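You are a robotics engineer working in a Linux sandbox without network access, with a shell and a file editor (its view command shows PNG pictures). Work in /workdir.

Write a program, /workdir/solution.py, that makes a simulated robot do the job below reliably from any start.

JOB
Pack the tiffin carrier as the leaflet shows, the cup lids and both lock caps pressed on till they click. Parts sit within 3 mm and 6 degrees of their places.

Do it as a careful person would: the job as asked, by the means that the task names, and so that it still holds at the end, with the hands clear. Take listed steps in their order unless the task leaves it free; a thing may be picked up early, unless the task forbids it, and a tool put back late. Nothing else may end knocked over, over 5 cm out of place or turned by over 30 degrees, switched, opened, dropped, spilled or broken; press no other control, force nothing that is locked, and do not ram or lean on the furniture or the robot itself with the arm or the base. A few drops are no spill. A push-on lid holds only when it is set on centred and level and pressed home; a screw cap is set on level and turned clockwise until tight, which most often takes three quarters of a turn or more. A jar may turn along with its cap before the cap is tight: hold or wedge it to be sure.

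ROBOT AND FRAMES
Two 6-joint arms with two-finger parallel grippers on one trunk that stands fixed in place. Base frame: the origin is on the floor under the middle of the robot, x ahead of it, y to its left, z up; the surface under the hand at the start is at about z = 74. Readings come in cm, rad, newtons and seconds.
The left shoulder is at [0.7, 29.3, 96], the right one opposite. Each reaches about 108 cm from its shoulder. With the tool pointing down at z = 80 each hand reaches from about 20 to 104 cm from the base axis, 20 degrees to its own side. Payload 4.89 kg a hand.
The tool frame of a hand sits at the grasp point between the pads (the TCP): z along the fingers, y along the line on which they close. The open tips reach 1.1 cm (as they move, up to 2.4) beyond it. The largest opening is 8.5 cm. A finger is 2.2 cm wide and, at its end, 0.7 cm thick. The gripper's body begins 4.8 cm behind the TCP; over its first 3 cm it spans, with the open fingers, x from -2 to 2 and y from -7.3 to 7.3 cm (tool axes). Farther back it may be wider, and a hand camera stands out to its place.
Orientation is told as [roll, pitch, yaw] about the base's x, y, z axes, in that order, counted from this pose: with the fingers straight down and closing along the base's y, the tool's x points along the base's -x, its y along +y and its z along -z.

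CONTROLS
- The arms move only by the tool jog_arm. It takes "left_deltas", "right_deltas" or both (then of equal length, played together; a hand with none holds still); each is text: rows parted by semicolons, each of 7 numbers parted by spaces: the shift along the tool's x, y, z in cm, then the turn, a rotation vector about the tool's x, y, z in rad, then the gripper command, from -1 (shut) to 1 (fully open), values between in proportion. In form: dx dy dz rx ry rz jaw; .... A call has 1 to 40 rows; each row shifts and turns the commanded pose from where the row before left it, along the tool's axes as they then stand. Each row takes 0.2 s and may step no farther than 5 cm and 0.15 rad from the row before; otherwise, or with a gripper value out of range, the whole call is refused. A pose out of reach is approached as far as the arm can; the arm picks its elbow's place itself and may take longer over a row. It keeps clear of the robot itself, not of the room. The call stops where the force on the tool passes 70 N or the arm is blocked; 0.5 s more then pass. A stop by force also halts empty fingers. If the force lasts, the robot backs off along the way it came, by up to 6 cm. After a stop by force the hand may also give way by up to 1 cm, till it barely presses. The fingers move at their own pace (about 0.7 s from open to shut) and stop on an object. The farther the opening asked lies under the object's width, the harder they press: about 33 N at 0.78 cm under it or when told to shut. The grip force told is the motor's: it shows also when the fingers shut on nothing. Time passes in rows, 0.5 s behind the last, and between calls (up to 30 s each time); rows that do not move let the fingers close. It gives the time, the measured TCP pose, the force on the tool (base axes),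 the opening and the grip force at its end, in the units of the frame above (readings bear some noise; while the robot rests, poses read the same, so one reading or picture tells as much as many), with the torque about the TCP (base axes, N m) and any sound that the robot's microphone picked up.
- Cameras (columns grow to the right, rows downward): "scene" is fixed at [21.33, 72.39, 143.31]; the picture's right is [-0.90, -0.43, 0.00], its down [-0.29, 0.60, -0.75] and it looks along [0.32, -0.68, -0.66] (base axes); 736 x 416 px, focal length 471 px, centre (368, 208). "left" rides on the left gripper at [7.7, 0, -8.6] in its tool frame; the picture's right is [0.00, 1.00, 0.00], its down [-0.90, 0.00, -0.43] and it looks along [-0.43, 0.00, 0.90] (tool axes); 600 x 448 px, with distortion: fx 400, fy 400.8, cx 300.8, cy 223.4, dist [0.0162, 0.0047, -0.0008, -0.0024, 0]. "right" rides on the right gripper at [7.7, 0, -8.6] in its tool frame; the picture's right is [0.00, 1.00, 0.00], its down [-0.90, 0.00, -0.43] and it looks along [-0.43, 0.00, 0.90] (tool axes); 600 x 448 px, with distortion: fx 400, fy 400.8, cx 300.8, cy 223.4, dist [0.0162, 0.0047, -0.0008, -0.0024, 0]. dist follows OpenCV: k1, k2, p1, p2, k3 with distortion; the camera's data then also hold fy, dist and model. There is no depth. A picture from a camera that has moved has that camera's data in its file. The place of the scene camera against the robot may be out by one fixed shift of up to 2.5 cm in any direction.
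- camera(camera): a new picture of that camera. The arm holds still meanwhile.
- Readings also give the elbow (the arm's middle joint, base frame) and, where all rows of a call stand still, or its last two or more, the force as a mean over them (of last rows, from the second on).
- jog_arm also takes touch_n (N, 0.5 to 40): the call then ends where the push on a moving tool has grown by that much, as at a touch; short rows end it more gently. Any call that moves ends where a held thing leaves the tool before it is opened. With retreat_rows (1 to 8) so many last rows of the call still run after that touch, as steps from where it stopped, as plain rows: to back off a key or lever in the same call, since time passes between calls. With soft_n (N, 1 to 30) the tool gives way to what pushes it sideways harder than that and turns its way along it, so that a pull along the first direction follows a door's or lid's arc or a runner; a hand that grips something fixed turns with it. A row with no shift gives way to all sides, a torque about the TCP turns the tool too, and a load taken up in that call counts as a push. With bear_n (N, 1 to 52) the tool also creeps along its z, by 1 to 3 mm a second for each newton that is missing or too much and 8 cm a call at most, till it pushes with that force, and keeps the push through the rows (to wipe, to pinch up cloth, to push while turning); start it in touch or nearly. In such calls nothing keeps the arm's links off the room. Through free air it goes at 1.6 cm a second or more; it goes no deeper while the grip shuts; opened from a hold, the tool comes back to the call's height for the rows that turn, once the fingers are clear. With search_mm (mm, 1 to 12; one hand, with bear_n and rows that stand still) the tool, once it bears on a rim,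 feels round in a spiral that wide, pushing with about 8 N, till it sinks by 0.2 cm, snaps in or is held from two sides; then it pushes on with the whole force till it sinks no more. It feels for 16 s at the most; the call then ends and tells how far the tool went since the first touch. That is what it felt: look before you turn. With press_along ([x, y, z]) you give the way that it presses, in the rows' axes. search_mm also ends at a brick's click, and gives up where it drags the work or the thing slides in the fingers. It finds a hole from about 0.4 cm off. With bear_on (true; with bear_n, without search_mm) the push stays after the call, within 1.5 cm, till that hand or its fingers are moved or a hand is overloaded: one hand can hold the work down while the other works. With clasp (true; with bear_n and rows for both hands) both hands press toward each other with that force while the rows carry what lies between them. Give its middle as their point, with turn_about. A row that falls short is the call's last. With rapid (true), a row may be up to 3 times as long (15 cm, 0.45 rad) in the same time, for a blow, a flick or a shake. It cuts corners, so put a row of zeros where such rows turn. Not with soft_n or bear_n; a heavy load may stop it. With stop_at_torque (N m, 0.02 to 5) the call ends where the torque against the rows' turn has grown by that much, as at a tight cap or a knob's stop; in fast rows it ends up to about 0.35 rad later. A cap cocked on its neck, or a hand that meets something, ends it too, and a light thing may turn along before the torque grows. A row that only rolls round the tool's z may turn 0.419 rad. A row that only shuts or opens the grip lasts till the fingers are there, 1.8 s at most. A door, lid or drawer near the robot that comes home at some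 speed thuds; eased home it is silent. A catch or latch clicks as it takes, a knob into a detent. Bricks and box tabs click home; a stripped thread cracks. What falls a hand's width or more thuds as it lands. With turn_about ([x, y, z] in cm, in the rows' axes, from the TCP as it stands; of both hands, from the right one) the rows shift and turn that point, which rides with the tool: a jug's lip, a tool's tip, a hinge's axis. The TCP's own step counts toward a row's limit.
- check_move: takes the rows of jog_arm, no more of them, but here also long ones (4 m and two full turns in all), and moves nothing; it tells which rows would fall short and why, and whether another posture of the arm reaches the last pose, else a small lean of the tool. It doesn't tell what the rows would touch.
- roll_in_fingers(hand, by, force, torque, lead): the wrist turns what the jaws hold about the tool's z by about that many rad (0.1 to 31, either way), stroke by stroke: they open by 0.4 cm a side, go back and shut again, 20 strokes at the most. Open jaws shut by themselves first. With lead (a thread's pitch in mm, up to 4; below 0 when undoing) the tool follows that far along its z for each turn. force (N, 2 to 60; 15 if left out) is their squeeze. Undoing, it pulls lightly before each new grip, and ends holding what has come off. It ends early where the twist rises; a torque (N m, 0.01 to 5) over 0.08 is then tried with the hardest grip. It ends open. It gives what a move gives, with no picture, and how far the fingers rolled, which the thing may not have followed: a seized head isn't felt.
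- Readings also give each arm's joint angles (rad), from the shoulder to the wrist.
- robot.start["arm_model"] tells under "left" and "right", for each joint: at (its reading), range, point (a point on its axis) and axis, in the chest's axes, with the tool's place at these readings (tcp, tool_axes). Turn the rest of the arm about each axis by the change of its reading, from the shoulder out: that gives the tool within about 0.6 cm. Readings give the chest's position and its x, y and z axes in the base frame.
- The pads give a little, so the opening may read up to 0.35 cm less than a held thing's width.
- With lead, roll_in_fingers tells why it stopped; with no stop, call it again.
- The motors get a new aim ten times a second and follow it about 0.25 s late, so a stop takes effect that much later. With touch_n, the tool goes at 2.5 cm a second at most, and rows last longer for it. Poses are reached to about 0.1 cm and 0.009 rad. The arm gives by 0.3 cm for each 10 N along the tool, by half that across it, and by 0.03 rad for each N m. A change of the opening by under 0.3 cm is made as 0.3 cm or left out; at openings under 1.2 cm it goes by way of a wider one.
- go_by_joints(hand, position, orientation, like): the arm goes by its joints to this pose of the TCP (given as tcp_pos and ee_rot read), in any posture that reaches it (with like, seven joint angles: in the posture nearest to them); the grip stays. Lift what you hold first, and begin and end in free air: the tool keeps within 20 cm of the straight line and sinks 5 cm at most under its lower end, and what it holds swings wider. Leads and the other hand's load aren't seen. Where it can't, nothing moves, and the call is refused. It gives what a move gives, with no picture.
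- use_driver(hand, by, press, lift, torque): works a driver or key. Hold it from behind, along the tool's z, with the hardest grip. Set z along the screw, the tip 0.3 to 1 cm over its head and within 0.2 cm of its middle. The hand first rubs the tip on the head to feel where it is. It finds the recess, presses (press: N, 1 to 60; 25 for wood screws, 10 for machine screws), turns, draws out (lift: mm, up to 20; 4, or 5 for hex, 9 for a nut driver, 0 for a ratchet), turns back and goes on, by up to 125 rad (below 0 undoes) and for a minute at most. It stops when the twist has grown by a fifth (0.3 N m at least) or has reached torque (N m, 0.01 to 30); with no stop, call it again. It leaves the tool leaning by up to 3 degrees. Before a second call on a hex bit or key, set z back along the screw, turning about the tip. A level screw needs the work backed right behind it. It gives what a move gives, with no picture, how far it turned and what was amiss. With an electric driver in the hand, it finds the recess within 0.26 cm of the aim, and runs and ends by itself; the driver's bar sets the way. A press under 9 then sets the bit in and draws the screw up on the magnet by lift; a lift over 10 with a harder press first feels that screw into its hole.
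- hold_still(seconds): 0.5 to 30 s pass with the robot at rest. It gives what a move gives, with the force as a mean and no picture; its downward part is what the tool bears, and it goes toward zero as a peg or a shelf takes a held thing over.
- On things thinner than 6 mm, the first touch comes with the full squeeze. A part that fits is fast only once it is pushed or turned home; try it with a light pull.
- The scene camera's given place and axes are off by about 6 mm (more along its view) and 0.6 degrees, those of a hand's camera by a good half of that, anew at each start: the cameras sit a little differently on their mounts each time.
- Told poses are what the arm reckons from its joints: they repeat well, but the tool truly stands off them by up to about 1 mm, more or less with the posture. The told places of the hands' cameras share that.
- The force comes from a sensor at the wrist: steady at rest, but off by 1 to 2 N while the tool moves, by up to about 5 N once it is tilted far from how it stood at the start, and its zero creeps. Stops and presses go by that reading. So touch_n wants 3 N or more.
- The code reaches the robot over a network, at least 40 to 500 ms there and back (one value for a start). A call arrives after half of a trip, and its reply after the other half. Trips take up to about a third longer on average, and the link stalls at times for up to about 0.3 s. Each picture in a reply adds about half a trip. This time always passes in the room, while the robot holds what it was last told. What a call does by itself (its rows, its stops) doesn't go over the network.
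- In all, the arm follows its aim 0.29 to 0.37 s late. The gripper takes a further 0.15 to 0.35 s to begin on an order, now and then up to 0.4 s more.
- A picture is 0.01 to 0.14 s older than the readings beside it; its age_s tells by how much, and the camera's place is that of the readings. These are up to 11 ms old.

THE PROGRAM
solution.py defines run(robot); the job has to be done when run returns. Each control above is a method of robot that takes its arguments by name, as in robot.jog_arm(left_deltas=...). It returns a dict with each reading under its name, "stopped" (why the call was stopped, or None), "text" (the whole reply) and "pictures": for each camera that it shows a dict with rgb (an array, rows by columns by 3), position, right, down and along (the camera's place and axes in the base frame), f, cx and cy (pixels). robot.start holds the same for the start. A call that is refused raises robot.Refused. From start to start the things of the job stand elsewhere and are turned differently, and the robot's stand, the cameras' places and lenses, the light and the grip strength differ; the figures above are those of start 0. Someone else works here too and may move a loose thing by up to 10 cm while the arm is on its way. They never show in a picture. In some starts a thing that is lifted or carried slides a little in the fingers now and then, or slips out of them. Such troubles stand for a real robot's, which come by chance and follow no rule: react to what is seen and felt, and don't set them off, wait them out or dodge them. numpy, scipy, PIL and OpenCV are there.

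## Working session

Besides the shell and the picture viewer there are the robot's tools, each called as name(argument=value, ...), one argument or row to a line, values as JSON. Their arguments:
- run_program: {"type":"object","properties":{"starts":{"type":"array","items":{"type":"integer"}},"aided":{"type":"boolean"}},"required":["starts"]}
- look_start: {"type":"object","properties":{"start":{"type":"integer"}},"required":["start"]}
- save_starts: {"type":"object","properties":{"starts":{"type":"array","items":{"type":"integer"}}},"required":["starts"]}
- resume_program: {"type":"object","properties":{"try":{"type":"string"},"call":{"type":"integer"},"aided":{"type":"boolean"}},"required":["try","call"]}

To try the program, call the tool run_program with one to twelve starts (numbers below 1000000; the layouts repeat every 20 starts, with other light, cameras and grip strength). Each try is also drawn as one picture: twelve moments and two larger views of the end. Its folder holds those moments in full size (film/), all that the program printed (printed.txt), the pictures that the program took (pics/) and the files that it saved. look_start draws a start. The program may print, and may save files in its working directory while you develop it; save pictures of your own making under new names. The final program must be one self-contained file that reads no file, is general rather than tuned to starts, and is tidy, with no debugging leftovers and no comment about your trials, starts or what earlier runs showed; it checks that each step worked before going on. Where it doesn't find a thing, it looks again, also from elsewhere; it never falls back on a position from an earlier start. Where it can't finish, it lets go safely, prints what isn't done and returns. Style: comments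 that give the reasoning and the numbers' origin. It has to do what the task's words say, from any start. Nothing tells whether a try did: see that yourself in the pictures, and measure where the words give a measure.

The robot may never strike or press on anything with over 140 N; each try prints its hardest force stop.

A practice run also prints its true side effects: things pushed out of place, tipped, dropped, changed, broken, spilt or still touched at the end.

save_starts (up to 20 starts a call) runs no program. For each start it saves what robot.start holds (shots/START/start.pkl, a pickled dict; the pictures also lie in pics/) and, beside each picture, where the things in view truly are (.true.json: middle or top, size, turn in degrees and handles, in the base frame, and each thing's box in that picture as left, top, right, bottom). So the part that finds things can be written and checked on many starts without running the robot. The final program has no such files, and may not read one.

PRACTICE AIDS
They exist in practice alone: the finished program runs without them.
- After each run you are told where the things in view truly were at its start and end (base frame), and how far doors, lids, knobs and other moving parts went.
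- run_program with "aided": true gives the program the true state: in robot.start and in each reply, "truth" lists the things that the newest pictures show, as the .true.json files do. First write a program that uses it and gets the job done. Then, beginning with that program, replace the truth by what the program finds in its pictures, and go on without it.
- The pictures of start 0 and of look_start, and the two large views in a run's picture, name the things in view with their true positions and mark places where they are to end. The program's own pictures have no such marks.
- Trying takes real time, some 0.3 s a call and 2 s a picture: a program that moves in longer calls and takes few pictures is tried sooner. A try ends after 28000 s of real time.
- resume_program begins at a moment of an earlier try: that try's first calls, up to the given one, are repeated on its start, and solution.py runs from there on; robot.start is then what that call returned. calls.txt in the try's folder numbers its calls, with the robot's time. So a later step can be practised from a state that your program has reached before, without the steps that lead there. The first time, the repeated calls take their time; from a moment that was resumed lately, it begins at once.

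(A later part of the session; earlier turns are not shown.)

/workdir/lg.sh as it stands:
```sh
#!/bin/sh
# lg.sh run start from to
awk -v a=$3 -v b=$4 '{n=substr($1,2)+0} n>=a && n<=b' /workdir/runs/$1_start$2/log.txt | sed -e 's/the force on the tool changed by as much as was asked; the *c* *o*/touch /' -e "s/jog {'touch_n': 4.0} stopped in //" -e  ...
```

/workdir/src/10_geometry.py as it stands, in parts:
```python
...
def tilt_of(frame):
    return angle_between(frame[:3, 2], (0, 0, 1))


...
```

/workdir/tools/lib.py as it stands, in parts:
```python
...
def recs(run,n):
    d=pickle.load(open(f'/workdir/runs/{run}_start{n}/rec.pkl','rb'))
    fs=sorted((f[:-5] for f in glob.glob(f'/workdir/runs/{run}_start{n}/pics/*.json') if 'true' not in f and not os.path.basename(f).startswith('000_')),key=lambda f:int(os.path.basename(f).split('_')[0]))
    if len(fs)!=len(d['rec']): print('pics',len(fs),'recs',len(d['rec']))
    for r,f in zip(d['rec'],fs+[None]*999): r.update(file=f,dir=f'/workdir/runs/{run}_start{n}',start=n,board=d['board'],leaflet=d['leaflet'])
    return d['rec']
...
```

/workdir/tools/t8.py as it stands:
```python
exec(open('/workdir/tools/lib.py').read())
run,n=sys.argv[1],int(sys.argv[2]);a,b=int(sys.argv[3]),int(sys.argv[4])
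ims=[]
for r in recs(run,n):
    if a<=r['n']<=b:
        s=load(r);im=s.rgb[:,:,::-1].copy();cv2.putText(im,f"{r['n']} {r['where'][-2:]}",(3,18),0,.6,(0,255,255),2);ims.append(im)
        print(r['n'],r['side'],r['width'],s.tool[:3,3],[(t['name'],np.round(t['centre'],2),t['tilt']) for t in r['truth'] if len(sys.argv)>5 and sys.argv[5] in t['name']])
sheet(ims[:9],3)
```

run_program(
  starts=[3,11,7,12,14,15,18,25,29,33,39,40],
  aided=true,
)

```text
start 3: the program ran to its end; ended at 1547 s after 639 calls; force stops 0; side effects: none; picture: runs/024_start3/film.png
truly, at the start (base frame, cm): tiffin frame middle [82.7, -12.4, 84.4], turned -10.0 degrees; green tiffin tier middle [83.5, 26.0, 77.6], turned 0.0 degrees; cream tiffin tier middle [83.5, 9.0, 77.6], turned 0.0 degrees; pink tiffin tier middle [84.8, -29.7, 77.6], turned 178.0 degrees; dhal cup middle [79.9, 40.8, 75.5], turned -54.0 degrees; dhal cup middle [70.5, 21.5, 76.5], turned -90.0 degrees; roti parcel middle [60.0, 10.8, 76.6], turned -54.0 degrees; roti parcel middle [69.8, 7.4, 76.6], turned 79.0 degrees; vadai fritter middle [62.1, -43.9, 76.1], turned -31.0 degrees; vadai fritter middle [61.5, -51.5, 76.1], turned 105.0 degrees; vadai fritter middle [70.2, -25.5, 76.1], turned -90.0 degrees; vadai fritter middle [73.4, -41.5, 76.1], turned -154.0 degrees; tiffin cover middle [84.5, -45.3, 76.6], turned -90.0 degrees; tiffin handle middle [64.5, -9.5, 78.8], turned -90.0 degrees; orange cup lid middle [63.3, 30.0, 75.8], turned -90.0 degrees; orange cup lid middle [63.3, 21.0, 75.8], turned -90.0 degrees
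truly, at the end (base frame, cm): tiffin frame middle [82.8, -12.5, 84.4], turned -10.0 degrees; green tiffin tier middle [82.8, -12.5, 78.9], turned -10.0 degrees; cream tiffin tier middle [82.9, -12.4, 83.6], turned -10.0 degrees; pink tiffin tier middle [82.8, -12.6, 88.3], turned 170.0 degrees; roti parcel middle [83.3, -9.8, 83.1], turned -10.0 degrees; tiffin cover middle [82.9, -12.6, 92.0], turned -57.0 degrees; tiffin handle middle [82.9, -12.5, 94.2], turned 170.0 degrees; brass lock cap middle [74.9, -11.1, 93.6], turned -176.0 degrees; brass lock cap middle [90.7, -13.8, 93.6], turned -98.0 degrees
Trying again: the cream tier was not where it was expected.
The tiffin carrier is packed.

start 11: the program ran to its end; ended at 2262 s after 795 calls; force stops 0; side effects: none; picture: runs/024_start11/film.png
truly, at the start (base frame, cm): tiffin frame middle [69.7, -4.3, 84.4], turned -90.0 degrees; green tiffin tier middle [76.5, 35.3, 77.6], turned -104.0 degrees; cream tiffin tier middle [73.6, 14.2, 77.6], turned 0.0 degrees; pink tiffin tier middle [73.8, -22.8, 77.6], turned 0.0 degrees; dhal cup middle [61.2, 36.2, 76.5], turned 17.0 degrees; dhal cup middle [60.5, 26.7, 76.5], turned -90.0 degrees; roti parcel middle [50.6, 9.9, 76.6], turned -21.0 degrees; roti parcel middle [51.1, 20.1, 76.6], turned -45.0 degrees; vadai fritter middle [50.5, -23.1, 76.1], turned -77.0 degrees; vadai fritter middle [62.5, -37.1, 76.1], turned -115.0 degrees; vadai fritter middle [51.8, -37.5, 76.1], turned 135.0 degrees; vadai fritter middle [81.1, -11.7, 76.1], turned -156.0 degrees; tiffin cover middle [75.0, -40.0, 76.6], turned -90.0 degrees; tiffin handle middle [54.7, -4.4, 78.8], turned -90.0 degrees; orange cup lid middle [53.3, 38.2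, 75.8], turned -80.0 degrees; orange cup lid middle [48.5, -1.9, 75.5], turned 87.0 degrees
truly, at the end (base frame, cm): tiffin frame middle [69.8, -4.2, 84.4], turned -91.0 degrees; green tiffin tier middle [69.9, -4.3, 78.9], turned 89.0 degrees; cream tiffin tier middle [69.8, -4.3, 83.6], turned 89.0 degrees; pink tiffin tier middle [69.8, -4.3, 88.3], turned 89.0 degrees; tiffin cover middle [69.9, -4.3, 92.0], turned -72.0 degrees; tiffin handle middle [69.8, -4.3, 94.2], turned -92.0 degrees; brass lock cap middle [70.0, 3.8, 93.6], turned -23.0 degrees
Trying again: the fingers met something on their way to the lock cap.
Trying again: the fingers met something on their way to the lock cap.
Trying again: the fingers met something on their way to the lock cap.
Trying again: the fingers met something on their way to the lock cap.
Trying again: the fingers met something on their way to the lock cap.
Trying again: the lock cap was not where it was expected.
Trying again: the lock cap slipped out of the fingers.
Trying again: the lock cap was not where it was expected.
The tiffin carrier is packed.

start 7: the program ran to its end; ended at 2817 s after 1234 calls; force stops 0; side effects: tf clip0 on the floor; picture: runs/024_start7/film.png
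truly, at the start (base frame, cm): tiffin frame middle [75.1, -3.8, 84.4], turned -89.0 degrees; green tiffin tier middle [78.4, 31.7, 77.6], turned 1.0 degrees; cream tiffin tier middle [82.2, 16.0, 77.6], turned -3.0 degrees; pink tiffin tier middle [79.4, -22.3, 77.6], turned 1.0 degrees; dhal cup middle [65.3, 35.5, 76.5], turned -89.0 degrees; dhal cup middle [65.5, 27.0, 76.5], turned -89.0 degrees; roti parcel middle [55.7, 15.7, 76.6], turned 36.0 degrees; roti parcel middle [66.8, 16.8, 76.6], turned -138.0 degrees; vadai fritter middle [53.6, -1.6, 75.6], turned -64.0 degrees; vadai fritter middle [56.5, -32.6, 76.1], turned -84.0 degrees; vadai fritter middle [59.0, -24.2, 76.1], turned 171.0 degrees; vadai fritter middle [66.2, -27.5, 76.1], turned -89.0 degrees; tiffin cover middle [80.7, -39.5, 76.6], turned -89.0 degrees; tiffin handle middle [60.1, -4.1, 78.8], turned -89.0 degrees; orange cup lid middle [56.3, 41.0, 75.4], turned 161.0 degrees; orange cup lid middle [54.8, 25.9, 75.8], turned -66.0 degrees
truly, at the end (base frame, cm): tiffin frame middle [75.1, -3.8, 84.4], turned -89.0 degrees; green tiffin tier middle [75.0, -3.9, 78.9], turned 91.0 degrees; cream tiffin tier middle [75.0, -3.9, 83.6], turned -89.0 degrees; pink tiffin tier middle [75.0, -3.9, 88.3], turned -89.0 degrees; tiffin cover middle [75.1, -3.9, 92.0], turned -70.0 degrees; tiffin handle middle [75.0, -3.8, 94.2], turned -89.0 degrees; brass lock cap middle [75.2, -11.8, 93.6], turned -88.0 degrees
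Trying again: the vadai does not sit right.
Trying again: the vadai does not sit right.
Trying again: no hand can bring the lock cap to its place.
Trying again: the lock cap does not go into its place.
Trying again: the lock cap does not go into its place.
Trying again: the lock cap does not go into its place.
Trying again: a lock cap is nowhere to be seen.
Trying again: a lock cap is nowhere to be seen.
Trying again: a lock cap is nowhere to be seen.
Trying again: a lock cap is nowhere to be seen.
Trying again: a lock cap is nowhere to be seen.
Giving up: the lock cap could not be packed. Not packed: lock cap.

start 12: the program ran to its end; ended at 1852 s after 673 calls; force stops 0; side effects: none; picture: runs/024_start12/film.png
truly, at the start (base frame, cm): tiffin frame middle [72.1, -4.6, 84.4], turned -157.0 degrees; green tiffin tier middle [73.5, 31.0, 77.6], turned 0.0 degrees; cream tiffin tier middle [73.5, 14.0, 77.6], turned 0.0 degrees; pink tiffin tier middle [73.5, -23.0, 77.6], turned 0.0 degrees; dhal cup middle [54.0, 46.9, 75.5], turned 31.0 degrees; dhal cup middle [59.5, 31.5, 76.5], turned -80.0 degrees; roti parcel middle [52.6, 17.2, 76.6], turned -156.0 degrees; roti parcel middle [60.7, 14.0, 76.6], turned -90.0 degrees; vadai fritter middle [48.5, -23.8, 75.7], turned -64.0 degrees; vadai fritter middle [63.1, -40.8, 76.1], turned 157.0 degrees; vadai fritter middle [56.9, -19.1, 76.1], turned 179.0 degrees; vadai fritter middle [47.3, -7.1, 75.1], turned -100.0 degrees; tiffin cover middle [74.5, -40.3, 76.6], turned -90.0 degrees; tiffin handle middle [54.5, -4.5, 78.8], turned -90.0 degrees; orange cup lid middle [66.2, 47.7, 74.8], turned -96.0 degrees; orange cup lid middle [49.9, 29.6, 75.8], turned -49.0 degrees
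truly, at the end (base frame, cm): tiffin frame middle [72.1, -4.6, 84.4], turned -156.0 degrees; green tiffin tier middle [72.2, -4.6, 78.9], turned 24.0 degrees; cream tiffin tier middle [72.2, -4.5, 83.6], turned 24.0 degrees; pink tiffin tier middle [72.1, -4.6, 88.3], turned 24.0 degrees; tiffin cover middle [72.2, -4.5, 92.0], turned -49.0 degrees; tiffin handle middle [72.2, -4.6, 94.2], turned -155.0 degrees; brass lock cap middle [79.4, -1.3, 93.6], turned 111.0 degrees; brass lock cap middle [64.8, -7.8, 93.6], turned 173.0 degrees
Trying again: the fingers did not get hold of the cup lid.
Trying again: the cup lid was not where it was expected.
Trying again: the lock cap does not sit right.
The tiffin carrier is packed.

start 14: the program ran to its end; ended at 1868 s after 726 calls; force stops 0; side effects: none; picture: runs/024_start14/film.png
truly, at the start (base frame, cm): tiffin frame middle [79.5, 0.5, 84.4], turned -90.0 degrees; green tiffin tier middle [87.2, 43.3, 77.6], turned 107.0 degrees; cream tiffin tier middle [83.5, 19.0, 77.6], turned 0.0 degrees; pink tiffin tier middle [83.5, -18.0, 77.6], turned 0.0 degrees; dhal cup middle [70.5, 40.0, 76.5], turned -90.0 degrees; dhal cup middle [70.5, 31.5, 76.5], turned -90.0 degrees; roti parcel middle [60.5, 24.1, 76.6], turned -153.0 degrees; roti parcel middle [70.7, 19.0, 76.6], turned -90.0 degrees; vadai fritter middle [58.0, -29.9, 75.5], turned 40.0 degrees; vadai fritter middle [59.9, 4.7, 76.1], turned 95.0 degrees; vadai fritter middle [59.6, -13.8, 76.1], turned -164.0 degrees; vadai fritter middle [66.5, -27.4, 76.1], turned -8.0 degrees; tiffin cover middle [81.2, -36.8, 76.6], turned -63.0 degrees; tiffin handle middle [64.5, 0.5, 78.8], turned -90.0 degrees; orange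 cup lid middle [63.2, 33.6, 75.8], turned -73.0 degrees; orange cup lid middle [65.9, 54.9, 74.8], turned -6.0 degrees
truly, at the end (base frame, cm): tiffin frame middle [79.5, 0.5, 84.4], turned -90.0 degrees; green tiffin tier middle [79.6, 0.5, 78.9], turned 89.0 degrees; cream tiffin tier middle [79.6, 0.4, 83.6], turned 90.0 degrees; pink tiffin tier middle [79.6, 0.5, 88.3], turned -90.0 degrees; tiffin cover middle [79.5, 0.5, 92.0], turned -35.0 degrees; tiffin handle middle [79.4, 0.5, 94.2], turned -90.0 degrees; brass lock cap middle [79.5, -7.5, 93.6], turned -124.0 degrees; brass lock cap middle [79.5, 8.5, 93.6], turned -56.0 degrees
Trying again: the vadai is not in the fingers.
Trying again: the lock cap was not where it was expected.
Trying again: the fingers met something on their way to the lock cap.
The tiffin carrier is packed.

start 15: the program ran to its end; ended at 1586 s after 648 calls; force stops 0; side effects: none; picture: runs/024_start15/film.png
truly, at the start (base frame, cm): tiffin frame middle [79.5, -4.5, 84.4], turned -90.0 degrees; green tiffin tier middle [86.9, 34.1, 77.6], turned -12.0 degrees; cream tiffin tier middle [83.5, 14.0, 77.6], turned 0.0 degrees; pink tiffin tier middle [83.5, -23.0, 77.6], turned 0.0 degrees; dhal cup middle [70.5, 35.0, 76.5], turned -90.0 degrees; dhal cup middle [70.5, 26.5, 76.5], turned -90.0 degrees; roti parcel middle [61.4, 16.0, 76.6], turned -138.0 degrees; roti parcel middle [62.3, 46.4, 75.6], turned 9.0 degrees; vadai fritter middle [63.0, -20.5, 76.1], turned -90.0 degrees; vadai fritter middle [58.5, -29.3, 75.7], turned 12.0 degrees; vadai fritter middle [70.2, -20.5, 76.1], turned -90.0 degrees; vadai fritter middle [73.1, -36.6, 76.1], turned -33.0 degrees; tiffin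 cover middle [84.5, -40.3, 76.6], turned -90.0 degrees; tiffin handle middle [64.5, -4.5, 78.8], turned -90.0 degrees; orange cup lid middle [71.5, 45.6, 74.8], turned -94.0 degrees; orange cup lid middle [63.3, 26.0, 75.8], turned -90.0 degrees
truly, at the end (base frame, cm): tiffin frame middle [79.5, -4.5, 84.4], turned -90.0 degrees; green tiffin tier middle [79.4, -4.4, 78.9], turned -90.0 degrees; cream tiffin tier middle [79.3, -4.5, 83.6], turned 90.0 degrees; pink tiffin tier middle [79.3, -4.5, 88.3], turned -90.0 degrees; roti parcel middle [81.8, -4.6, 83.1], turned -91.0 degrees; roti parcel middle [76.8, -4.4, 83.1], turned -90.0 degrees; vadai fritter middle [82.0, -7.0, 87.3], turned -138.0 degrees; vadai fritter middle [76.5, -1.8, 87.3], turned -31.0 degrees; vadai fritter middle [76.8, -7.2, 87.3], turned -27.0 degrees; vadai fritter middle [82.0, -1.9, 87.3], turned 24.0 degrees; tiffin cover middle [79.3, -4.5, 92.0], turned -59.0 degrees; tiffin handle middle [79.4, -4.5, 94.2], turned -90.0 degrees; brass lock cap middle [79.5, -12.5, 93.6], turned -135.0 degrees; brass lock cap middle [79.5, 3.5, 93.6], turned 134.0 degrees
Trying again: the vadai does not sit right.
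Trying again: the vadai is not in the fingers.
The tiffin carrier is packed.

start 18: the program ran to its end; ended at 301 s after 129 calls; force stops 0; side effects: none; picture: runs/024_start18/film.png
truly, at the start (base frame, cm): tiffin frame middle [74.5, 10.5, 84.4], turned -90.0 degrees; green tiffin tier middle [83.0, 53.7, 77.6], turned 22.0 degrees; cream tiffin tier middle [78.5, 29.0, 77.6], turned 0.0 degrees; pink tiffin tier middle [78.5, -8.0, 77.6], turned 0.0 degrees; dhal cup middle [65.5, 50.0, 76.5], turned -90.0 degrees; dhal cup middle [65.5, 41.5, 76.5], turned -90.0 degrees; roti parcel middle [55.9, 27.3, 76.6], turned -29.0 degrees; roti parcel middle [64.3, 58.7, 75.6], turned 158.0 degrees; vadai fritter middle [52.8, -9.7, 75.5], turned 116.0 degrees; vadai fritter middle [63.8, -29.2, 76.1], turned 150.0 degrees; vadai fritter middle [52.8, -25.5, 75.5], turned 89.0 degrees; vadai fritter middle [53.1, 5.2, 75.6], turned 119.0 degrees; tiffin cover middle [79.5, -25.3, 76.6], turned -90.0 degrees; tiffin handle middle [59.5, 10.5, 78.8], turned -90.0 degrees; orange cup lid middle [58.3, 50.0, 75.8], turned -90.0 degrees; orange cup lid middle [58.3, 41.0, 75.8], turned -90.0 degrees
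truly, at the end (base frame, cm): tiffin frame middle [74.5, 10.5, 84.4], turned -90.0 degrees; green tiffin tier middle [83.0, 53.7, 77.6], turned 22.0 degrees; cream tiffin tier middle [78.5, 29.0, 77.6], turned 0.0 degrees; pink tiffin tier middle [78.5, -8.0, 77.6], turned 0.0 degrees; dhal cup middle [65.5, 50.0, 76.5], turned -90.0 degrees; dhal cup middle [65.5, 41.5, 76.5], turned -90.0 degrees; roti parcel middle [55.9, 27.3, 76.6], turned -29.0 degrees; roti parcel middle [64.3, 58.7, 75.6], turned 158.0 degrees; vadai fritter middle [52.8, -9.7, 75.5], turned 116.0 degrees; vadai fritter middle [63.8, -29.2, 76.1], turned 150.0 degrees; vadai fritter middle [52.8, -25.5, 75.5], turned 89.0 degrees; vadai fritter middle [53.1, 5.2, 75.6], turned 119.0 degrees; tiffin cover middle [79.5, -25.3, 76.6], turned -90.0 degrees; tiffin handle middle [59.5, 10.5, 78.8], turned -90.0 degrees; orange cup lid middle [58.3, 50.0, 75.8], turned -90.0 degrees; orange cup lid middle [58.3, 41.0, 75.8], turned -90.0 degrees
Giving up: a cup lid is nowhere to be seen. Not packed: green tier, dhal cup, dhal cup, cup lid, cup lid, cream tier, roti parcel, roti parcel, pink tier, vadai, vadai, vadai, vadai, cover, handle, lock cap, lock cap.

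start 25: the program ran to its end; ended at 1568 s after 659 calls; force stops 0; side effects: none; picture: runs/024_start25/film.png
truly, at the start (base frame, cm): tiffin frame middle [70.0, 3.5, 84.4], turned -89.0 degrees; green tiffin tier middle [78.1, 45.7, 77.6], turned -85.0 degrees; cream tiffin tier middle [73.6, 22.1, 77.6], turned 1.0 degrees; pink tiffin tier middle [74.5, -14.9, 77.6], turned 1.0 degrees; dhal cup middle [48.2, 43.5, 76.3], turned -5.0 degrees; dhal cup middle [51.7, 21.0, 76.5], turned 141.0 degrees; roti parcel middle [48.8, 11.2, 76.3], turned 83.0 degrees; roti parcel middle [60.9, 23.1, 76.6], turned -92.0 degrees; vadai fritter middle [53.0, -14.1, 76.1], turned -162.0 degrees; vadai fritter middle [50.9, -28.8, 76.1], turned 103.0 degrees; vadai fritter middle [61.1, -12.8, 76.1], turned -89.0 degrees; vadai fritter middle [61.4, -25.1, 76.1], turned -73.0 degrees; tiffin cover middle [75.9, -32.2, 76.6], turned -89.0 degrees; tiffin handle middle [55.0, 3.1, 78.8], turned -89.0 degrees; orange cup lid middle [65.5, 34.6, 75.8], turned 93.0 degrees; orange cup lid middle [49.8, 31.6, 75.8], turned -168.0 degrees
truly, at the end (base frame, cm): tiffin frame middle [70.0, 3.5, 84.4], turned -89.0 degrees; green tiffin tier middle [70.0, 3.5, 78.9], turned 91.0 degrees; cream tiffin tier middle [70.0, 3.6, 83.6], turned -89.0 degrees; pink tiffin tier middle [70.1, 3.6, 88.3], turned -88.0 degrees; roti parcel middle [67.6, 3.6, 83.1], turned 92.0 degrees; roti parcel middle [72.7, 3.7, 83.1], turned -88.0 degrees; vadai fritter middle [67.5, 0.8, 87.3], turned -133.0 degrees; vadai fritter middle [72.7, 1.0, 87.3], turned -147.0 degrees; vadai fritter middle [72.7, 6.3, 87.3], turned -34.0 degrees; tiffin cover middle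 [70.0, 3.5, 92.0], turned -60.0 degrees; tiffin handle middle [70.0, 3.5, 94.2], turned -88.0 degrees; brass lock cap middle [70.2, -4.5, 93.6], turned -131.0 degrees; brass lock cap middle [69.9, 11.5, 93.6], turned 145.0 degrees
Trying again: the fingers did not get hold of the roti parcel.
Trying again: the roti parcel was not where it was expected.
Trying again: the cover slipped out of the fingers.
The tiffin carrier is packed.

start 29: the program ran to its end; ended at 1567 s after 617 calls; force stops 0; side effects: none; picture: runs/024_start29/film.png
truly, at the start (base frame, cm): tiffin frame middle [75.8, 13.4, 84.4], turned 0.0 degrees; green tiffin tier middle [83.4, 51.1, 77.6], turned 116.0 degrees; cream tiffin tier middle [78.5, 29.0, 77.6], turned 0.0 degrees; pink tiffin tier middle [78.5, -8.0, 77.6], turned 0.0 degrees; dhal cup middle [65.5, 50.0, 76.5], turned -90.0 degrees; dhal cup middle [65.5, 41.5, 76.5], turned -90.0 degrees; roti parcel middle [53.4, 27.4, 76.4], turned 78.0 degrees; roti parcel middle [65.7, 29.0, 76.6], turned -90.0 degrees; vadai fritter middle [53.7, 7.9, 75.7], turned -17.0 degrees; vadai fritter middle [52.5, -29.5, 75.3], turned -133.0 degrees; vadai fritter middle [60.9, -27.6, 76.1], turned -108.0 degrees; vadai fritter middle [55.2, -11.6, 76.1], turned 166.0 degrees; tiffin cover middle [79.5, -25.3, 76.6], turned -90.0 degrees; tiffin handle middle [59.5, 10.5, 78.8], turned -90.0 degrees; orange cup lid middle [56.3, 53.8, 75.6], turned 9.0 degrees; orange cup lid middle [54.8, 43.5, 75.8], turned 155.0 degrees
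truly, at the end (base frame, cm): tiffin frame middle [75.8, 13.4, 84.4], turned -1.0 degrees; green tiffin tier middle [75.8, 13.4, 78.9], turned 179.0 degrees; cream tiffin tier middle [75.7, 13.4, 83.6], turned -1.0 degrees; pink tiffin tier middle [75.7, 13.5, 88.3], turned -1.0 degrees; tiffin cover middle [75.6, 13.4, 92.0], turned -57.0 degrees; tiffin handle middle [75.7, 13.4, 94.2], turned 0.0 degrees; brass lock cap middle [83.8, 13.3, 93.6], turned 74.0 degrees; brass lock cap middle [67.8, 13.5, 93.6], turned -156.0 degrees
The tiffin carrier is packed.

start 33: the program ran to its end; ended at 1669 s after 650 calls; force stops 0; side effects: none; picture: runs/024_start33/film.png
truly, at the start (base frame, cm): tiffin frame middle [79.5, 5.5, 84.4], turned -90.0 degrees; green tiffin tier middle [83.5, 41.0, 77.6], turned 0.0 degrees; cream tiffin tier middle [83.5, 24.0, 77.6], turned 0.0 degrees; pink tiffin tier middle [83.5, -13.0, 77.6], turned 0.0 degrees; dhal cup middle [70.5, 45.0, 76.5], turned -90.0 degrees; dhal cup middle [71.9, 54.9, 75.5], turned 47.0 degrees; roti parcel middle [57.6, 26.2, 76.1], turned 92.0 degrees; roti parcel middle [70.7, 24.0, 76.6], turned -90.0 degrees; vadai fritter middle [70.1, -22.9, 76.1], turned -86.0 degrees; vadai fritter middle [70.0, -8.1, 76.1], turned 65.0 degrees; vadai fritter middle [58.7, 13.7, 75.7], turned -92.0 degrees; vadai fritter middle [62.0, -24.1, 76.1], turned -74.0 degrees; tiffin cover middle [84.5, -30.3, 76.6], turned -90.0 degrees; tiffin handle middle [64.5, 5.5, 78.8], turned -90.0 degrees; orange cup lid middle [63.2, 51.8, 75.3], turned 97.0 degrees; orange cup lid middle [63.4, 40.5, 75.8], turned 0.0 degrees
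truly, at the end (base frame, cm): tiffin frame middle [79.5, 5.5, 84.4], turned -90.0 degrees; green tiffin tier middle [79.6, 5.5, 78.9], turned 90.0 degrees; cream tiffin tier middle [79.6, 5.5, 83.6], turned 90.0 degrees; pink tiffin tier middle [79.5, 5.6, 88.3], turned -90.0 degrees; tiffin cover middle [79.5, 5.5, 92.0], turned -61.0 degrees; tiffin handle middle [79.4, 5.5, 94.2], turned -90.0 degrees; brass lock cap middle [79.5, 13.5, 93.6], turned 144.0 degrees; brass lock cap middle [79.5, -2.5, 93.6], turned -90.0 degrees
Trying again: the vadai does not sit right.
The tiffin carrier is packed.

start 39: the program ran to its end; ended at 1696 s after 625 calls; force stops 0; side effects: none; picture: runs/024_start39/film.png
truly, at the start (base frame, cm): tiffin frame middle [64.5, 10.5, 84.4], turned -90.0 degrees; green tiffin tier middle [74.3, 53.2, 77.6], turned -81.0 degrees; cream tiffin tier middle [75.5, 29.1, 77.6], turned 178.0 degrees; pink tiffin tier middle [68.5, -8.0, 77.6], turned 0.0 degrees; dhal cup middle [43.1, 22.9, 76.1], turned 155.0 degrees; dhal cup middle [61.3, 44.7, 76.5], turned 29.0 degrees; roti parcel middle [62.1, 56.6, 76.3], turned 84.0 degrees; roti parcel middle [57.9, 24.4, 76.6], turned -2.0 degrees; vadai fritter middle [46.7, -21.2, 76.1], turned -122.0 degrees; vadai fritter middle [50.5, -2.9, 76.1], turned 158.0 degrees; vadai fritter middle [43.5, 14.5, 75.7], turned 72.0 degrees; vadai fritter middle [57.2, -25.1, 76.1], turned -1.0 degrees; tiffin cover middle [69.5, -25.3, 76.6], turned -90.0 degrees; tiffin handle middle [49.5, 10.5, 78.8], turned -90.0 degrees; orange cup lid middle [57.2, 36.5, 75.8], turned 100.0 degrees; brass lock cap middle [56.2, -7.5, 75.8], turned 71.0 degrees
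truly, at the end (base frame, cm): tiffin frame middle [64.5, 10.5, 84.4], turned -90.0 degrees; green tiffin tier middle [64.6, 10.6, 78.9], turned 89.0 degrees; cream tiffin tier middle [64.6, 10.6, 83.6], turned 90.0 degrees; pink tiffin tier middle [64.6, 10.6, 88.3], turned -90.0 degrees; tiffin cover middle [64.6, 10.6, 92.0], turned -61.0 degrees; tiffin handle middle [64.6, 10.4, 94.2], turned -90.0 degrees; brass lock cap middle [64.5, 2.5, 93.6], turned -118.0 degrees; brass lock cap middle [64.6, 18.5, 93.6], turned 161.0 degrees
The tiffin carrier is packed.

start 40: the program ran to its end; ended at 1624 s after 686 calls; force stops 0; side effects: none; picture: runs/024_start40/film.png
truly, at the start (base frame, cm): tiffin frame middle [69.5, -9.5, 84.4], turned -90.0 degrees; green tiffin tier middle [75.8, 35.0, 77.6], turned -22.0 degrees; cream tiffin tier middle [73.5, 9.0, 77.6], turned 0.0 degrees; pink tiffin tier middle [73.5, -28.0, 77.6], turned 0.0 degrees; dhal cup middle [60.5, 30.0, 76.5], turned -90.0 degrees; dhal cup middle [60.5, 21.5, 76.5], turned -90.0 degrees; roti parcel middle [57.5, 7.3, 76.6], turned 105.0 degrees; roti parcel middle [58.1, 43.8, 75.6], turned -123.0 degrees; vadai fritter middle [47.4, -25.7, 75.1], turned -90.0 degrees; vadai fritter middle [48.3, -41.0, 75.6], turned 12.0 degrees; vadai fritter middle [54.8, -25.1, 76.1], turned 36.0 degrees; vadai fritter middle [56.0, -40.7, 76.1], turned 155.0 degrees; tiffin cover middle [74.5, -45.3, 76.6], turned -90.0 degrees; tiffin handle middle [54.5, -9.5, 78.8], turned -90.0 degrees; orange cup lid middle [53.3, 30.0, 75.8], turned -90.0 degrees; orange cup lid middle [53.3, 21.0, 75.8], turned -90.0 degrees
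truly, at the end (base frame, cm): tiffin frame middle [69.4, -9.5, 84.4], turned -90.0 degrees; green tiffin tier middle [69.3, -9.5, 78.9], turned -90.0 degrees; cream tiffin tier middle [69.3, -9.5, 83.6], turned 90.0 degrees; pink tiffin tier middle [69.3, -9.6, 88.3], turned 90.0 degrees; tiffin cover middle [69.4, -9.6, 92.0], turned -57.0 degrees; tiffin handle middle [69.4, -9.6, 94.2], turned -90.0 degrees; brass lock cap middle [69.4, -1.5, 93.6], turned 68.0 degrees; brass lock cap middle [69.4, -17.5, 93.6], turned -116.0 degrees
Trying again: the dhal cup slipped out of the fingers.
Trying again: the vadai does not sit right.
Trying again: the lock cap was not where it was expected.
Trying again: the lock cap was not where it was expected.
The tiffin carrier is packed.
```

```bash
cd /workdir && ./lg.sh 024 18 0 200 && python - <<'E'
exec(open('/workdir/tools/lib.py').read())
R=recs('024',18)
r=R[-1]
for k,P,s in r['parts']: print(k,P[:3,3],round(tilt_of(P)))
print([(r['n'],r['side']) for r in R])
E
```

```text
[51 128s] search cup lid
[128 296s] ! search a cup lid is nowhere to be seen
[129 301s] real 354
green tier [83.06 53.59 74.98] 0
cream tier [78.51 28.9  74.85] 0
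pink tier [78.57 -8.12 75.  ] 0
frame [74.57 10.48 74.78] 1
cover [ 79.57 -25.42  75.2 ] 1
dhal cup [65.39 49.89 75.02] 4
dhal cup [65.45 41.45 75.  ] 1
roti parcel [64.45 58.65 73.8 ] 2
roti parcel [56.   27.17 75.12] 3
vadai [ 64.07 -29.37  75.18] 7
vadai [ 53.07 -25.61  74.46] 7
vadai [52.95 -9.86 74.25] 0
vadai [53.38  5.06 74.48] 9
handle [59.52 10.4  75.06] 1
lock cap [63.16 -0.48 75.26] 3
lock cap [ 68.13 -19.34  75.16] 1
[(3, 'left'), (5, 'left'), (7, 'left'), (9, 'left'), (11, 'left'), (13, 'left'), (16, 'right'), (18, 'right'), (20, 'right'), (22, 'right'), (24, 'right'), (26, 'right'), (28, 'right'), (30, 'right'), (32, 'right'), (34, 'right'), (36, 'right'), (38, 'right'), (41, 'left'), (43, 'left'), (45, 'left'), (47, 'left'), (49, 'left'), (51, 'left'), (53, 'left'), (55, 'left'), (57, 'left'), (59, 'left'), (61, 'left'), (63, 'left'), (66, 'right'), (68, 'right'), (70, 'right'), (72, 'right'), (74, 'right'), (76, 'right'), (79, 'left'), (81, 'left'), (83, 'left'), (85, 'left'), (87, 'left'), (89, 'left'), (92, 'right'), (94, 'right'), (96, 'right'), (98, 'right'), (100, 'right'), (102, 'right'), (105, 'left'), (107, 'left'), (109, 'left'), (111, 'left'), (113, 'left'), (115, 'left'), (118, 'right'), (120, 'right'), (122, 'right'), (124, 'right'), (126, 'right'), (128, 'right')]
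```

```bash
cd /workdir && grep -n "ATTEMPT lock" runs/024_start7/log.txt | head -20; ./lg.sh 024 7 600 1000 150 | grep -v "hold \[" | head -120
```

```text
219:[534 1289s] ATTEMPT lock cap [-7.15  0.   18.65]
232:[568 1382s] ATTEMPT lock cap [ 8.85  0.   18.65]
238:[576 1399s] ATTEMPT lock cap [ 8.85  0.   18.65]
240:[580 1436s] ATTEMPT lock cap [ 8.85  0.   18.65]
285:[642 1582s] ATTEMPT lock cap [ 8.85  0.   18.65]
330:[707 1737s] ATTEMPT lock cap [ 8.85  0.   18.65]
375:[770 1886s] ATTEMPT lock cap [ 8.85  0.   18.65]
427:[921 2194s] ATTEMPT lock cap [ 8.85  0.   18.65]
431:[999 2349s] ATTEMPT lock cap [ 8.85  0.   18.65]
435:[1077 2503s] ATTEMPT lock cap [ 8.85  0.   18.65]
439:[1155 2657s] ATTEMPT lock cap [ 8.85  0.   18.65]
[602 1499s] carrier sc 0.69 n 62 d [-0.01 -0.02 -0.] -0.1 err[0.05 -0.2 0.15] tilt 0/0 dyaw 0.4
[604 1504s] row 13 (right: touch tcp [74.82, 3.61, 97.07] F [1.5, 0.1, 1.4] w 1.68
[604 1504s] left 1.16
[607 1509s] carrier sc 0.69 n 62 d [0. -0.02 -0.] -0.0 err[0.06 -0.22 0.15] tilt 0/0 dyaw 0.4
[609 1513s] row 12 (right: touch tcp [75.06, 3.74, 97.04] F [1.4, 0.1, 1.6] w 1.68
[609 1513s] left 1.10
[612 1518s] carrier sc 0.71 n 62 d [-0. 0.02 -0.] 0.0 err[0.06 -0.21 0.15] tilt 0/0 dyaw 0.4
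[614 1522s] row 12 (right: touch tcp [74.6, 3.43, 97.06] F [1.1, 0.1, 1.5] w 1.68
[614 1522s] left 1.18
[617 1527s] carrier sc 0.68 n 62 d [-0.01 -0.02 -0.] -0.1 err[0.04 -0.23 0.15] tilt 0/0 dyaw 0.4
[619 1532s] row 12 (right: touch tcp [74.79, 3.96, 97.04] F [1.4, 0.1, 2.1] w 1.68
[619 1532s] left 1.13
[622 1536s] carrier sc 0.70 n 62 d [0.02 0.01 -0.] 0.1 err[0.06 -0.22 0.15] tilt 0/0 dyaw 0.5
[624 1541s] row 13 (right: touch tcp [74.87, 3.27, 97.03] F [1.3, 0.2, 1.4] w 1.68
[624 1541s] left 1.13
[627 1545s] carrier sc 0.72 n 62 d [0. 0.01 -0.] -0.1 err[0.06 -0.2 0.15] tilt 0/0 dyaw 0.3
[629 1550s] row 13 (right: touch tcp [74.6, 3.72, 97.05] F [1.3, 0.0, 1.6] w 1.68
[629 1550s] left 1.17
[632 1554s] carrier sc 0.71 n 62 d [-0.02 0. -0.] -0.1 err[0.05 -0.2 0.15] tilt 0/0 dyaw 0.3
[634 1559s] row 13 (right: touch tcp [75.14, 3.45, 97.05] F [1.6, 0.3, 1.5] w 1.68
[634 1559s] left 1.15
[635 1562s] unload
[635 1562s] put_down
[639 1577s] row 21 (right: touch tcp [53.18, -19.42, 77.13] F [1.9, 0.0, 0.0] w 1.68
[639 1577s] left 0.21
[642 1582s] ! carry the lock cap does not go into its place
[642 1582s] ! attempt the lock cap does not go into its place
[642 1582s] ATTEMPT lock cap [8.85 0. 18.65]
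[642 1582s] find_carrier
[647 1600s] carrier sc 0.78 n 288 d [-0.07 0.05 -0.15] 0.2 err[-0.02 -0.15 0.01] tilt 0/0 dyaw 0.5
[651 1609s] measure lock cap [53.65 -19.44 75.37] sc 0.81 tilt 83 err[0.05 -0.04 0.37] tilt 83/180
[651 1609s] carry left cost 3.5 g2.1 pick 1.1/3.49 put 0.4/3.49 lean 27,20 to [75.12 3.23 93.86]
[658 1632s] picked w 1.68 gf 16.1
[661 1643s] carrier sc 0.75 n 73 d [0.01 0.1 -0.] -0.0 err[-0.01 -0.05 0.01] tilt 0/0 dyaw 0.5
[663 1647s] row 12 (left: touch tcp [74.75, 4.63, 97.2] F [-1.5, -1.4, 0.6] w 1.68
[663 1647s] left 1.32
[666 1652s] carrier sc 0.75 n 72 d [0. 0.02 -0.] 0.1 err[-0. -0.04 0.01] tilt 0/0 dyaw 0.6
[668 1656s] row 12 (left: touch tcp [74.76, 4.67, 97.2] F [-1.7, -0.8, 0.3] w 1.68
[668 1656s] left 1.32
[671 1661s] carrier sc 0.74 n 72 d [0.01 -0.01 -0.] -0.0 err[0.01 -0.05 0.01] tilt 0/0 dyaw 0.6
[673 1665s] row 11 (left: touch tcp [75.06, 4.78, 97.2] F [-1.1, -0.8, 0.6] w 1.68
[673 1665s] left 1.31
[676 1670s] carrier sc 0.76 n 72 d [0.01 -0.01 -0.] -0.0 err[0.01 -0.06 0.01] tilt 0/0 dyaw 0.5
[678 1674s] row 11 (left: touch tcp [74.61, 4.5, 97.19] F [-1.4, -0.9, 0.8] w 1.68
[678 1674s] left 1.27
[681 1679s] carrier sc 0.73 n 72 d [-0.02 0. -0.] 0.1 err[-0.01 -0.05 0.01] tilt 0/0 dyaw 0.7
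[683 1683s] row 11 (left: touch tcp [74.79, 4.94, 97.22] F [-1.0, -0.9, 0.4] w 1.68
[683 1683s] left 1.34
[686 1688s] carrier sc 0.71 n 72 d [0.02 0.04 -0.] 0.0 err[0.02 -0.02 0.01] tilt 0/0 dyaw 0.7
[688 1692s] row 12 (left: touch tcp [74.81, 4.36, 97.16] F [-0.6, -0.5, 0.8] w 1.68
[688 1692s] left 1.23
[691 1697s] carrier sc 0.75 n 73 d [0.02 -0.01 -0.] -0.0 err[0.04 -0.03 0.01] tilt 0/0 dyaw 0.7
[693 1701s] row 12 (left: touch tcp [74.5, 4.81, 97.23] F [-0.7, -0.7, 0.4] w 1.68
[693 1701s] left 1.36
[696 1705s] carrier sc 0.73 n 72 d [-0.01 -0.04 -0.] -0.1 err[0.03 -0.07 0.01] tilt 0/0 dyaw 0.6
[698 1710s] row 11 (left: touch tcp [75.03, 4.54, 97.18] F [-0.8, -0.6, 0.8] w 1.68
[698 1710s] left 1.32
[699 1713s] unload
[699 1713s] put_down
[704 1732s] row 21 (left: touch tcp [54.04, -19.49, 77.42] F [-0.2, 0.8, 0.8] w 1.68
[704 1732s] left 0.21
[707 1737s] ! carry the lock cap does not go into its place
[707 1737s] ! attempt the lock cap does not go into its place
[707 1737s] ATTEMPT lock cap [8.85 0. 18.65]
[707 1737s] find_carrier
[712 1756s] carrier sc 0.81 n 288 d [-0.01 -0.03 0.15] -0.1 err[0.01 -0.09 0.15] tilt 0/0 dyaw 0.4
[716 1765s] measure lock cap [54.21 -19.46 75.52] sc 0.84 tilt 90 err[0.01 0.04 0.52] tilt 90/180
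[716 1765s] carry right cost 5.3 g2.1 pick 1.2/3.49 put 0.5/3.49 lean 20,20 to [74.89 4.95 94.]
[723 1784s] picked w 1.68 gf 16.4
[725 1792s] carrier sc 0.72 n 62 d [0.04 -0.11 -0.] -0.0 err[0.05 -0.2 0.15] tilt 0/0 dyaw 0.4
[727 1797s] row 13 (right: touch tcp [74.85, 3.57, 97.14] F [1.1, 0.0, 2.2] w 1.68
[727 1797s] left 1.14
[730 1801s] carrier sc 0.69 n 62 d [0. -0.02 -0.] -0.0 err[0.05 -0.23 0.15] tilt 0/0 dyaw 0.4
[732 1806s] row 13 (right: touch tcp [74.84, 3.56, 97.14] F [1.3, -0.3, 1.9] w 1.68
[732 1806s] left 1.14
[735 1810s] carrier sc 0.70 n 62 d [-0.01 0.04 -0.] 0.0 err[0.04 -0.19 0.15] tilt 0/0 dyaw 0.4
[737 1815s] row 13 (right: touch tcp [75.09, 3.78, 97.14] F [1.5, 0.0, 1.6] w 1.68
[737 1815s] left 1.15
[740 1820s] carrier sc 0.71 n 62 d [0.01 -0.01 -0.] 0.1 err[0.05 -0.2 0.15] tilt 0/0 dyaw 0.4
[742 1824s] row 13 (right: touch tcp [74.6, 3.4, 97.14] F [1.2, -0.1, 2.4] w 1.68
[742 1824s] left 1.15
[745 1829s] carrier sc 0.72 n 62 d [0.03 -0.03 -0.] -0.1 err[0.08 -0.23 0.15] tilt 0/0 dyaw 0.3
[747 1834s] row 13 (right: touch tcp [74.85, 3.87, 97.14] F [1.4, 0.2, 2.1] w 1.68
[747 1834s] left 1.11
[750 1838s] carrier sc 0.69 n 62 d [-0.01 0.03 -0.] 0.1 err[0.06 -0.19 0.15] tilt 0/0 dyaw 0.4
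[752 1843s] row 13 (right: touch tcp [74.89, 3.27, 97.13] F [1.6, -0.7, 1.5] w 1.68
[752 1843s] left 1.14
[755 1847s] carrier sc 0.71 n 62 d [0. -0.03 -0.] 0.0 err[0.06 -0.22 0.15] tilt 0/0 dyaw 0.5
[757 1852s] row 13 (right: touch tcp [74.61, 3.72, 97.12] F [1.0, -0.3, 2.0] w 1.68
[757 1852s] left 1.13
[760 1857s] carrier sc 0.72 n 62 d [0.01 -0.01 -0.] -0.0 err[0.07 -0.24 0.15] tilt 0/0 dyaw 0.5
[762 1862s] row 13 (right: touch tcp [75.14, 3.46, 97.11] F [1.4, -0.4, 2.0] w 1.68
[762 1862s] left 1.10
[763 1865s] unload
[763 1865s] put_down
[767 1879s] row 21 (right: touch tcp [53.73, -19.51, 77.21] F [1.8, 0.1, 0.6] w 1.68
[767 1879s] left 0.17
[770 1886s] ! carry the lock cap does not go into its place
[770 1886s] ! attempt the lock cap does not go into its place
[770 1886s] ATTEMPT lock cap [8.85 0. 18.65]
[770 1886s] find_carrier
[775 1901s] carrier sc 0.78 n 288 d [-0.08 0.09 -0.15] -0.1 err[-0.01 -0.15 0.01] tilt 0/0 dyaw 0.4
[779 1910s] measure lock cap [54.11 -19.57 75.35] sc 0.79 tilt 90 err[0.01 -0.07 0.35] tilt 90/180
[779 1910s] carry left cost 6.0 g2.1 pick 2.1/3.49 put 0.4/3.49 lean 20,20 to [75.13 3.23 93.86]
[786 1929s] picked w 1.68 gf 16.3
[788 1937s] carrier sc 0.75 n 73 d [0.02 0.07 -0.] 0.1 err[0. -0.09 0.01] tilt 0/0 dyaw 0.5
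[790 1942s] row 13 (left: touch tcp [74.78, 4.59, 97.13] F [-0.7, -1.1, 0.7] w 1.68
[790 1942s] left 1.22
[793 1946s] carrier sc 0.73 n 73 d [0.01 0.06 -0.] 0.1 err[0.01 -0.03 0.01] tilt 0/0 dyaw 0.6
[795 1951s] row 13 (left: touch tcp [74.73, 4.7, 97.12] F [-1.4, -0.6, 1.1] w 1.68
[795 1951s] left 1.18
[798 1955s] carrier sc 0.76 n 72 d [-0.01 -0.01 -0.] 0.1 err[0.01 -0.04 0.01] tilt 0/0 dyaw 0.6
[800 1960s] row 12 (left: touch tcp [75.01, 4.78, 97.15] F [-0.9, -0.4, 1.6] w 1.68
[800 1960s] left 1.21
[803 1964s] carrier sc 0.71 n 72 d [-0. 0.01 -0.] 0.1 err[0.01 -0.04 0.01] tilt 0/0 dyaw 0.7
[805 1969s] row 13 (left: touch tcp [74.45, 4.53, 97.13] F [-0.6, -0.4, 0.6] w 1.68
[805 1969s] left 1.18
[808 1974s] carrier sc 0.74 n 73 d [0.02 0.01 -0.] -0.1 err[0.02 -0.03 0.01] tilt 0/0 dyaw 0.6
[810 1978s] row 12 (left: touch tcp [74.74, 4.96, 97.13] F [-0.9, -0.4, 0.9] w 1.68
[810 1978s] left 1.22
```

```bash
cd /workdir && ./lg.sh 024 7 568 600 170; ./lg.sh 024 7 825 925 150 | grep -v "carrier sc" | head -40; python tools/t8.py 024 7 568 590 cap
```

```text
[568 1382s] ATTEMPT lock cap [8.85 0. 18.65]
[572 1393s] measure lock cap None
[576 1399s] measure lock cap [54.19 -19.28 74.55] sc 0.58 tilt 90 
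[576 1399s] plan_relay
[576 1399s] ! plan_relay no hand can bring the lock cap to its place
[576 1399s] ! attempt no hand can bring the lock cap to its place
[576 1399s] ATTEMPT lock cap [8.85 0. 18.65]
[580 1436s] measure lock cap [53.68 -19.48 75.65] sc 0.80 tilt 90 
[580 1436s] ATTEMPT lock cap [8.85 0. 18.65]
[580 1436s] find_carrier
[584 1453s] carrier sc 0.80 n 288 d [0.01 -0.04 -0.05] 0.4 err[0.02 -0.09 0.15] tilt 0/0 dyaw 0.5
[588 1462s] measure lock cap [53.67 -19.4 75.49] sc 0.84 tilt 90 
[588 1462s] carry right cost 2.7 g2.1 pick 0.1/3.49 put 0.5/3.49 lean 20,20 to [74.89 4.96 94.]
[595 1482s] picked w 1.68 gf 16.3
[597 1490s] hold [-0.01 -0.04 -0.01][-0. 0. -0.] sc 0.83 was now 
[597 1490s] carrier sc 0.72 n 61 d [0.04 -0.1 -0.] -0.1 err[0.06 -0.19 0.15] tilt 0/0 dyaw 0.5
[599 1495s] row 12 (right: touch tcp [74.85, 3.6, 97.07] F [1.2, 0.0, 1.8] w 1.68
[599 1495s] left 1.20
[825 2004s] hold [-0. 0. 0.01][0. 0. 0.] sc 0.89 was err[0.01 -0.13 0.08] tilt 90/171 now err[0.02 -0.13 0.08] tilt 90/171
[827 2009s] row 14 (left: touch tcp [75.06, 4.26, 97.18] F [-0.3, -0.8, 0.8] w 1.68
[827 2009s] left 1.09
[828 2012s] unload
[828 2012s] put_down
[829 2017s] jog {} stopped in row 21 (left: the held thing left the tool; the commanded pose is now the thud, thud tcp [54.79, -18.61, 104.43] F [-0.2
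[829 2017s] ! put_down the lock cap slipped out of the fingers
[829 2017s] ! unload the lock cap slipped out of the fingers
[830 2019s] jog {} None thud tcp [54.77, -18.63, 104.41] F [-0.4, 0.2, -0.1] w 2.23
[836 2029s] measure lock cap None
[840 2037s] measure lock cap None
[840 2037s] search lock cap
[921 2194s] ! search a lock cap is nowhere to be seen
[921 2194s] ! carry a lock cap is nowhere to be seen
[921 2194s] ! attempt a lock cap is nowhere to be seen
[921 2194s] ATTEMPT lock cap [8.85 0. 18.65]
[921 2194s] search lock cap
570 right 8.47 [ 57.9  -17.99  79.16] []
572 right 8.47 [ 55.05 -18.96  80.68] []
574 right 8.47 [ 57.82 -17.91  83.19] []
576 right 8.47 [ 53.07 -19.7   84.2 ] []
578 right 8.47 [ 58.03 -17.86  78.75] []
580 right 8.47 [ 55.25 -18.93  80.34] []
582 right 8.47 [ 77.13  -7.39 112.07] []
584 right 8.47 [ 71.87   1.75 111.35] []
586 right 8.47 [ 55.9  -23.07  79.84] []
588 right 8.47 [ 54.23 -20.41  81.45] []
```

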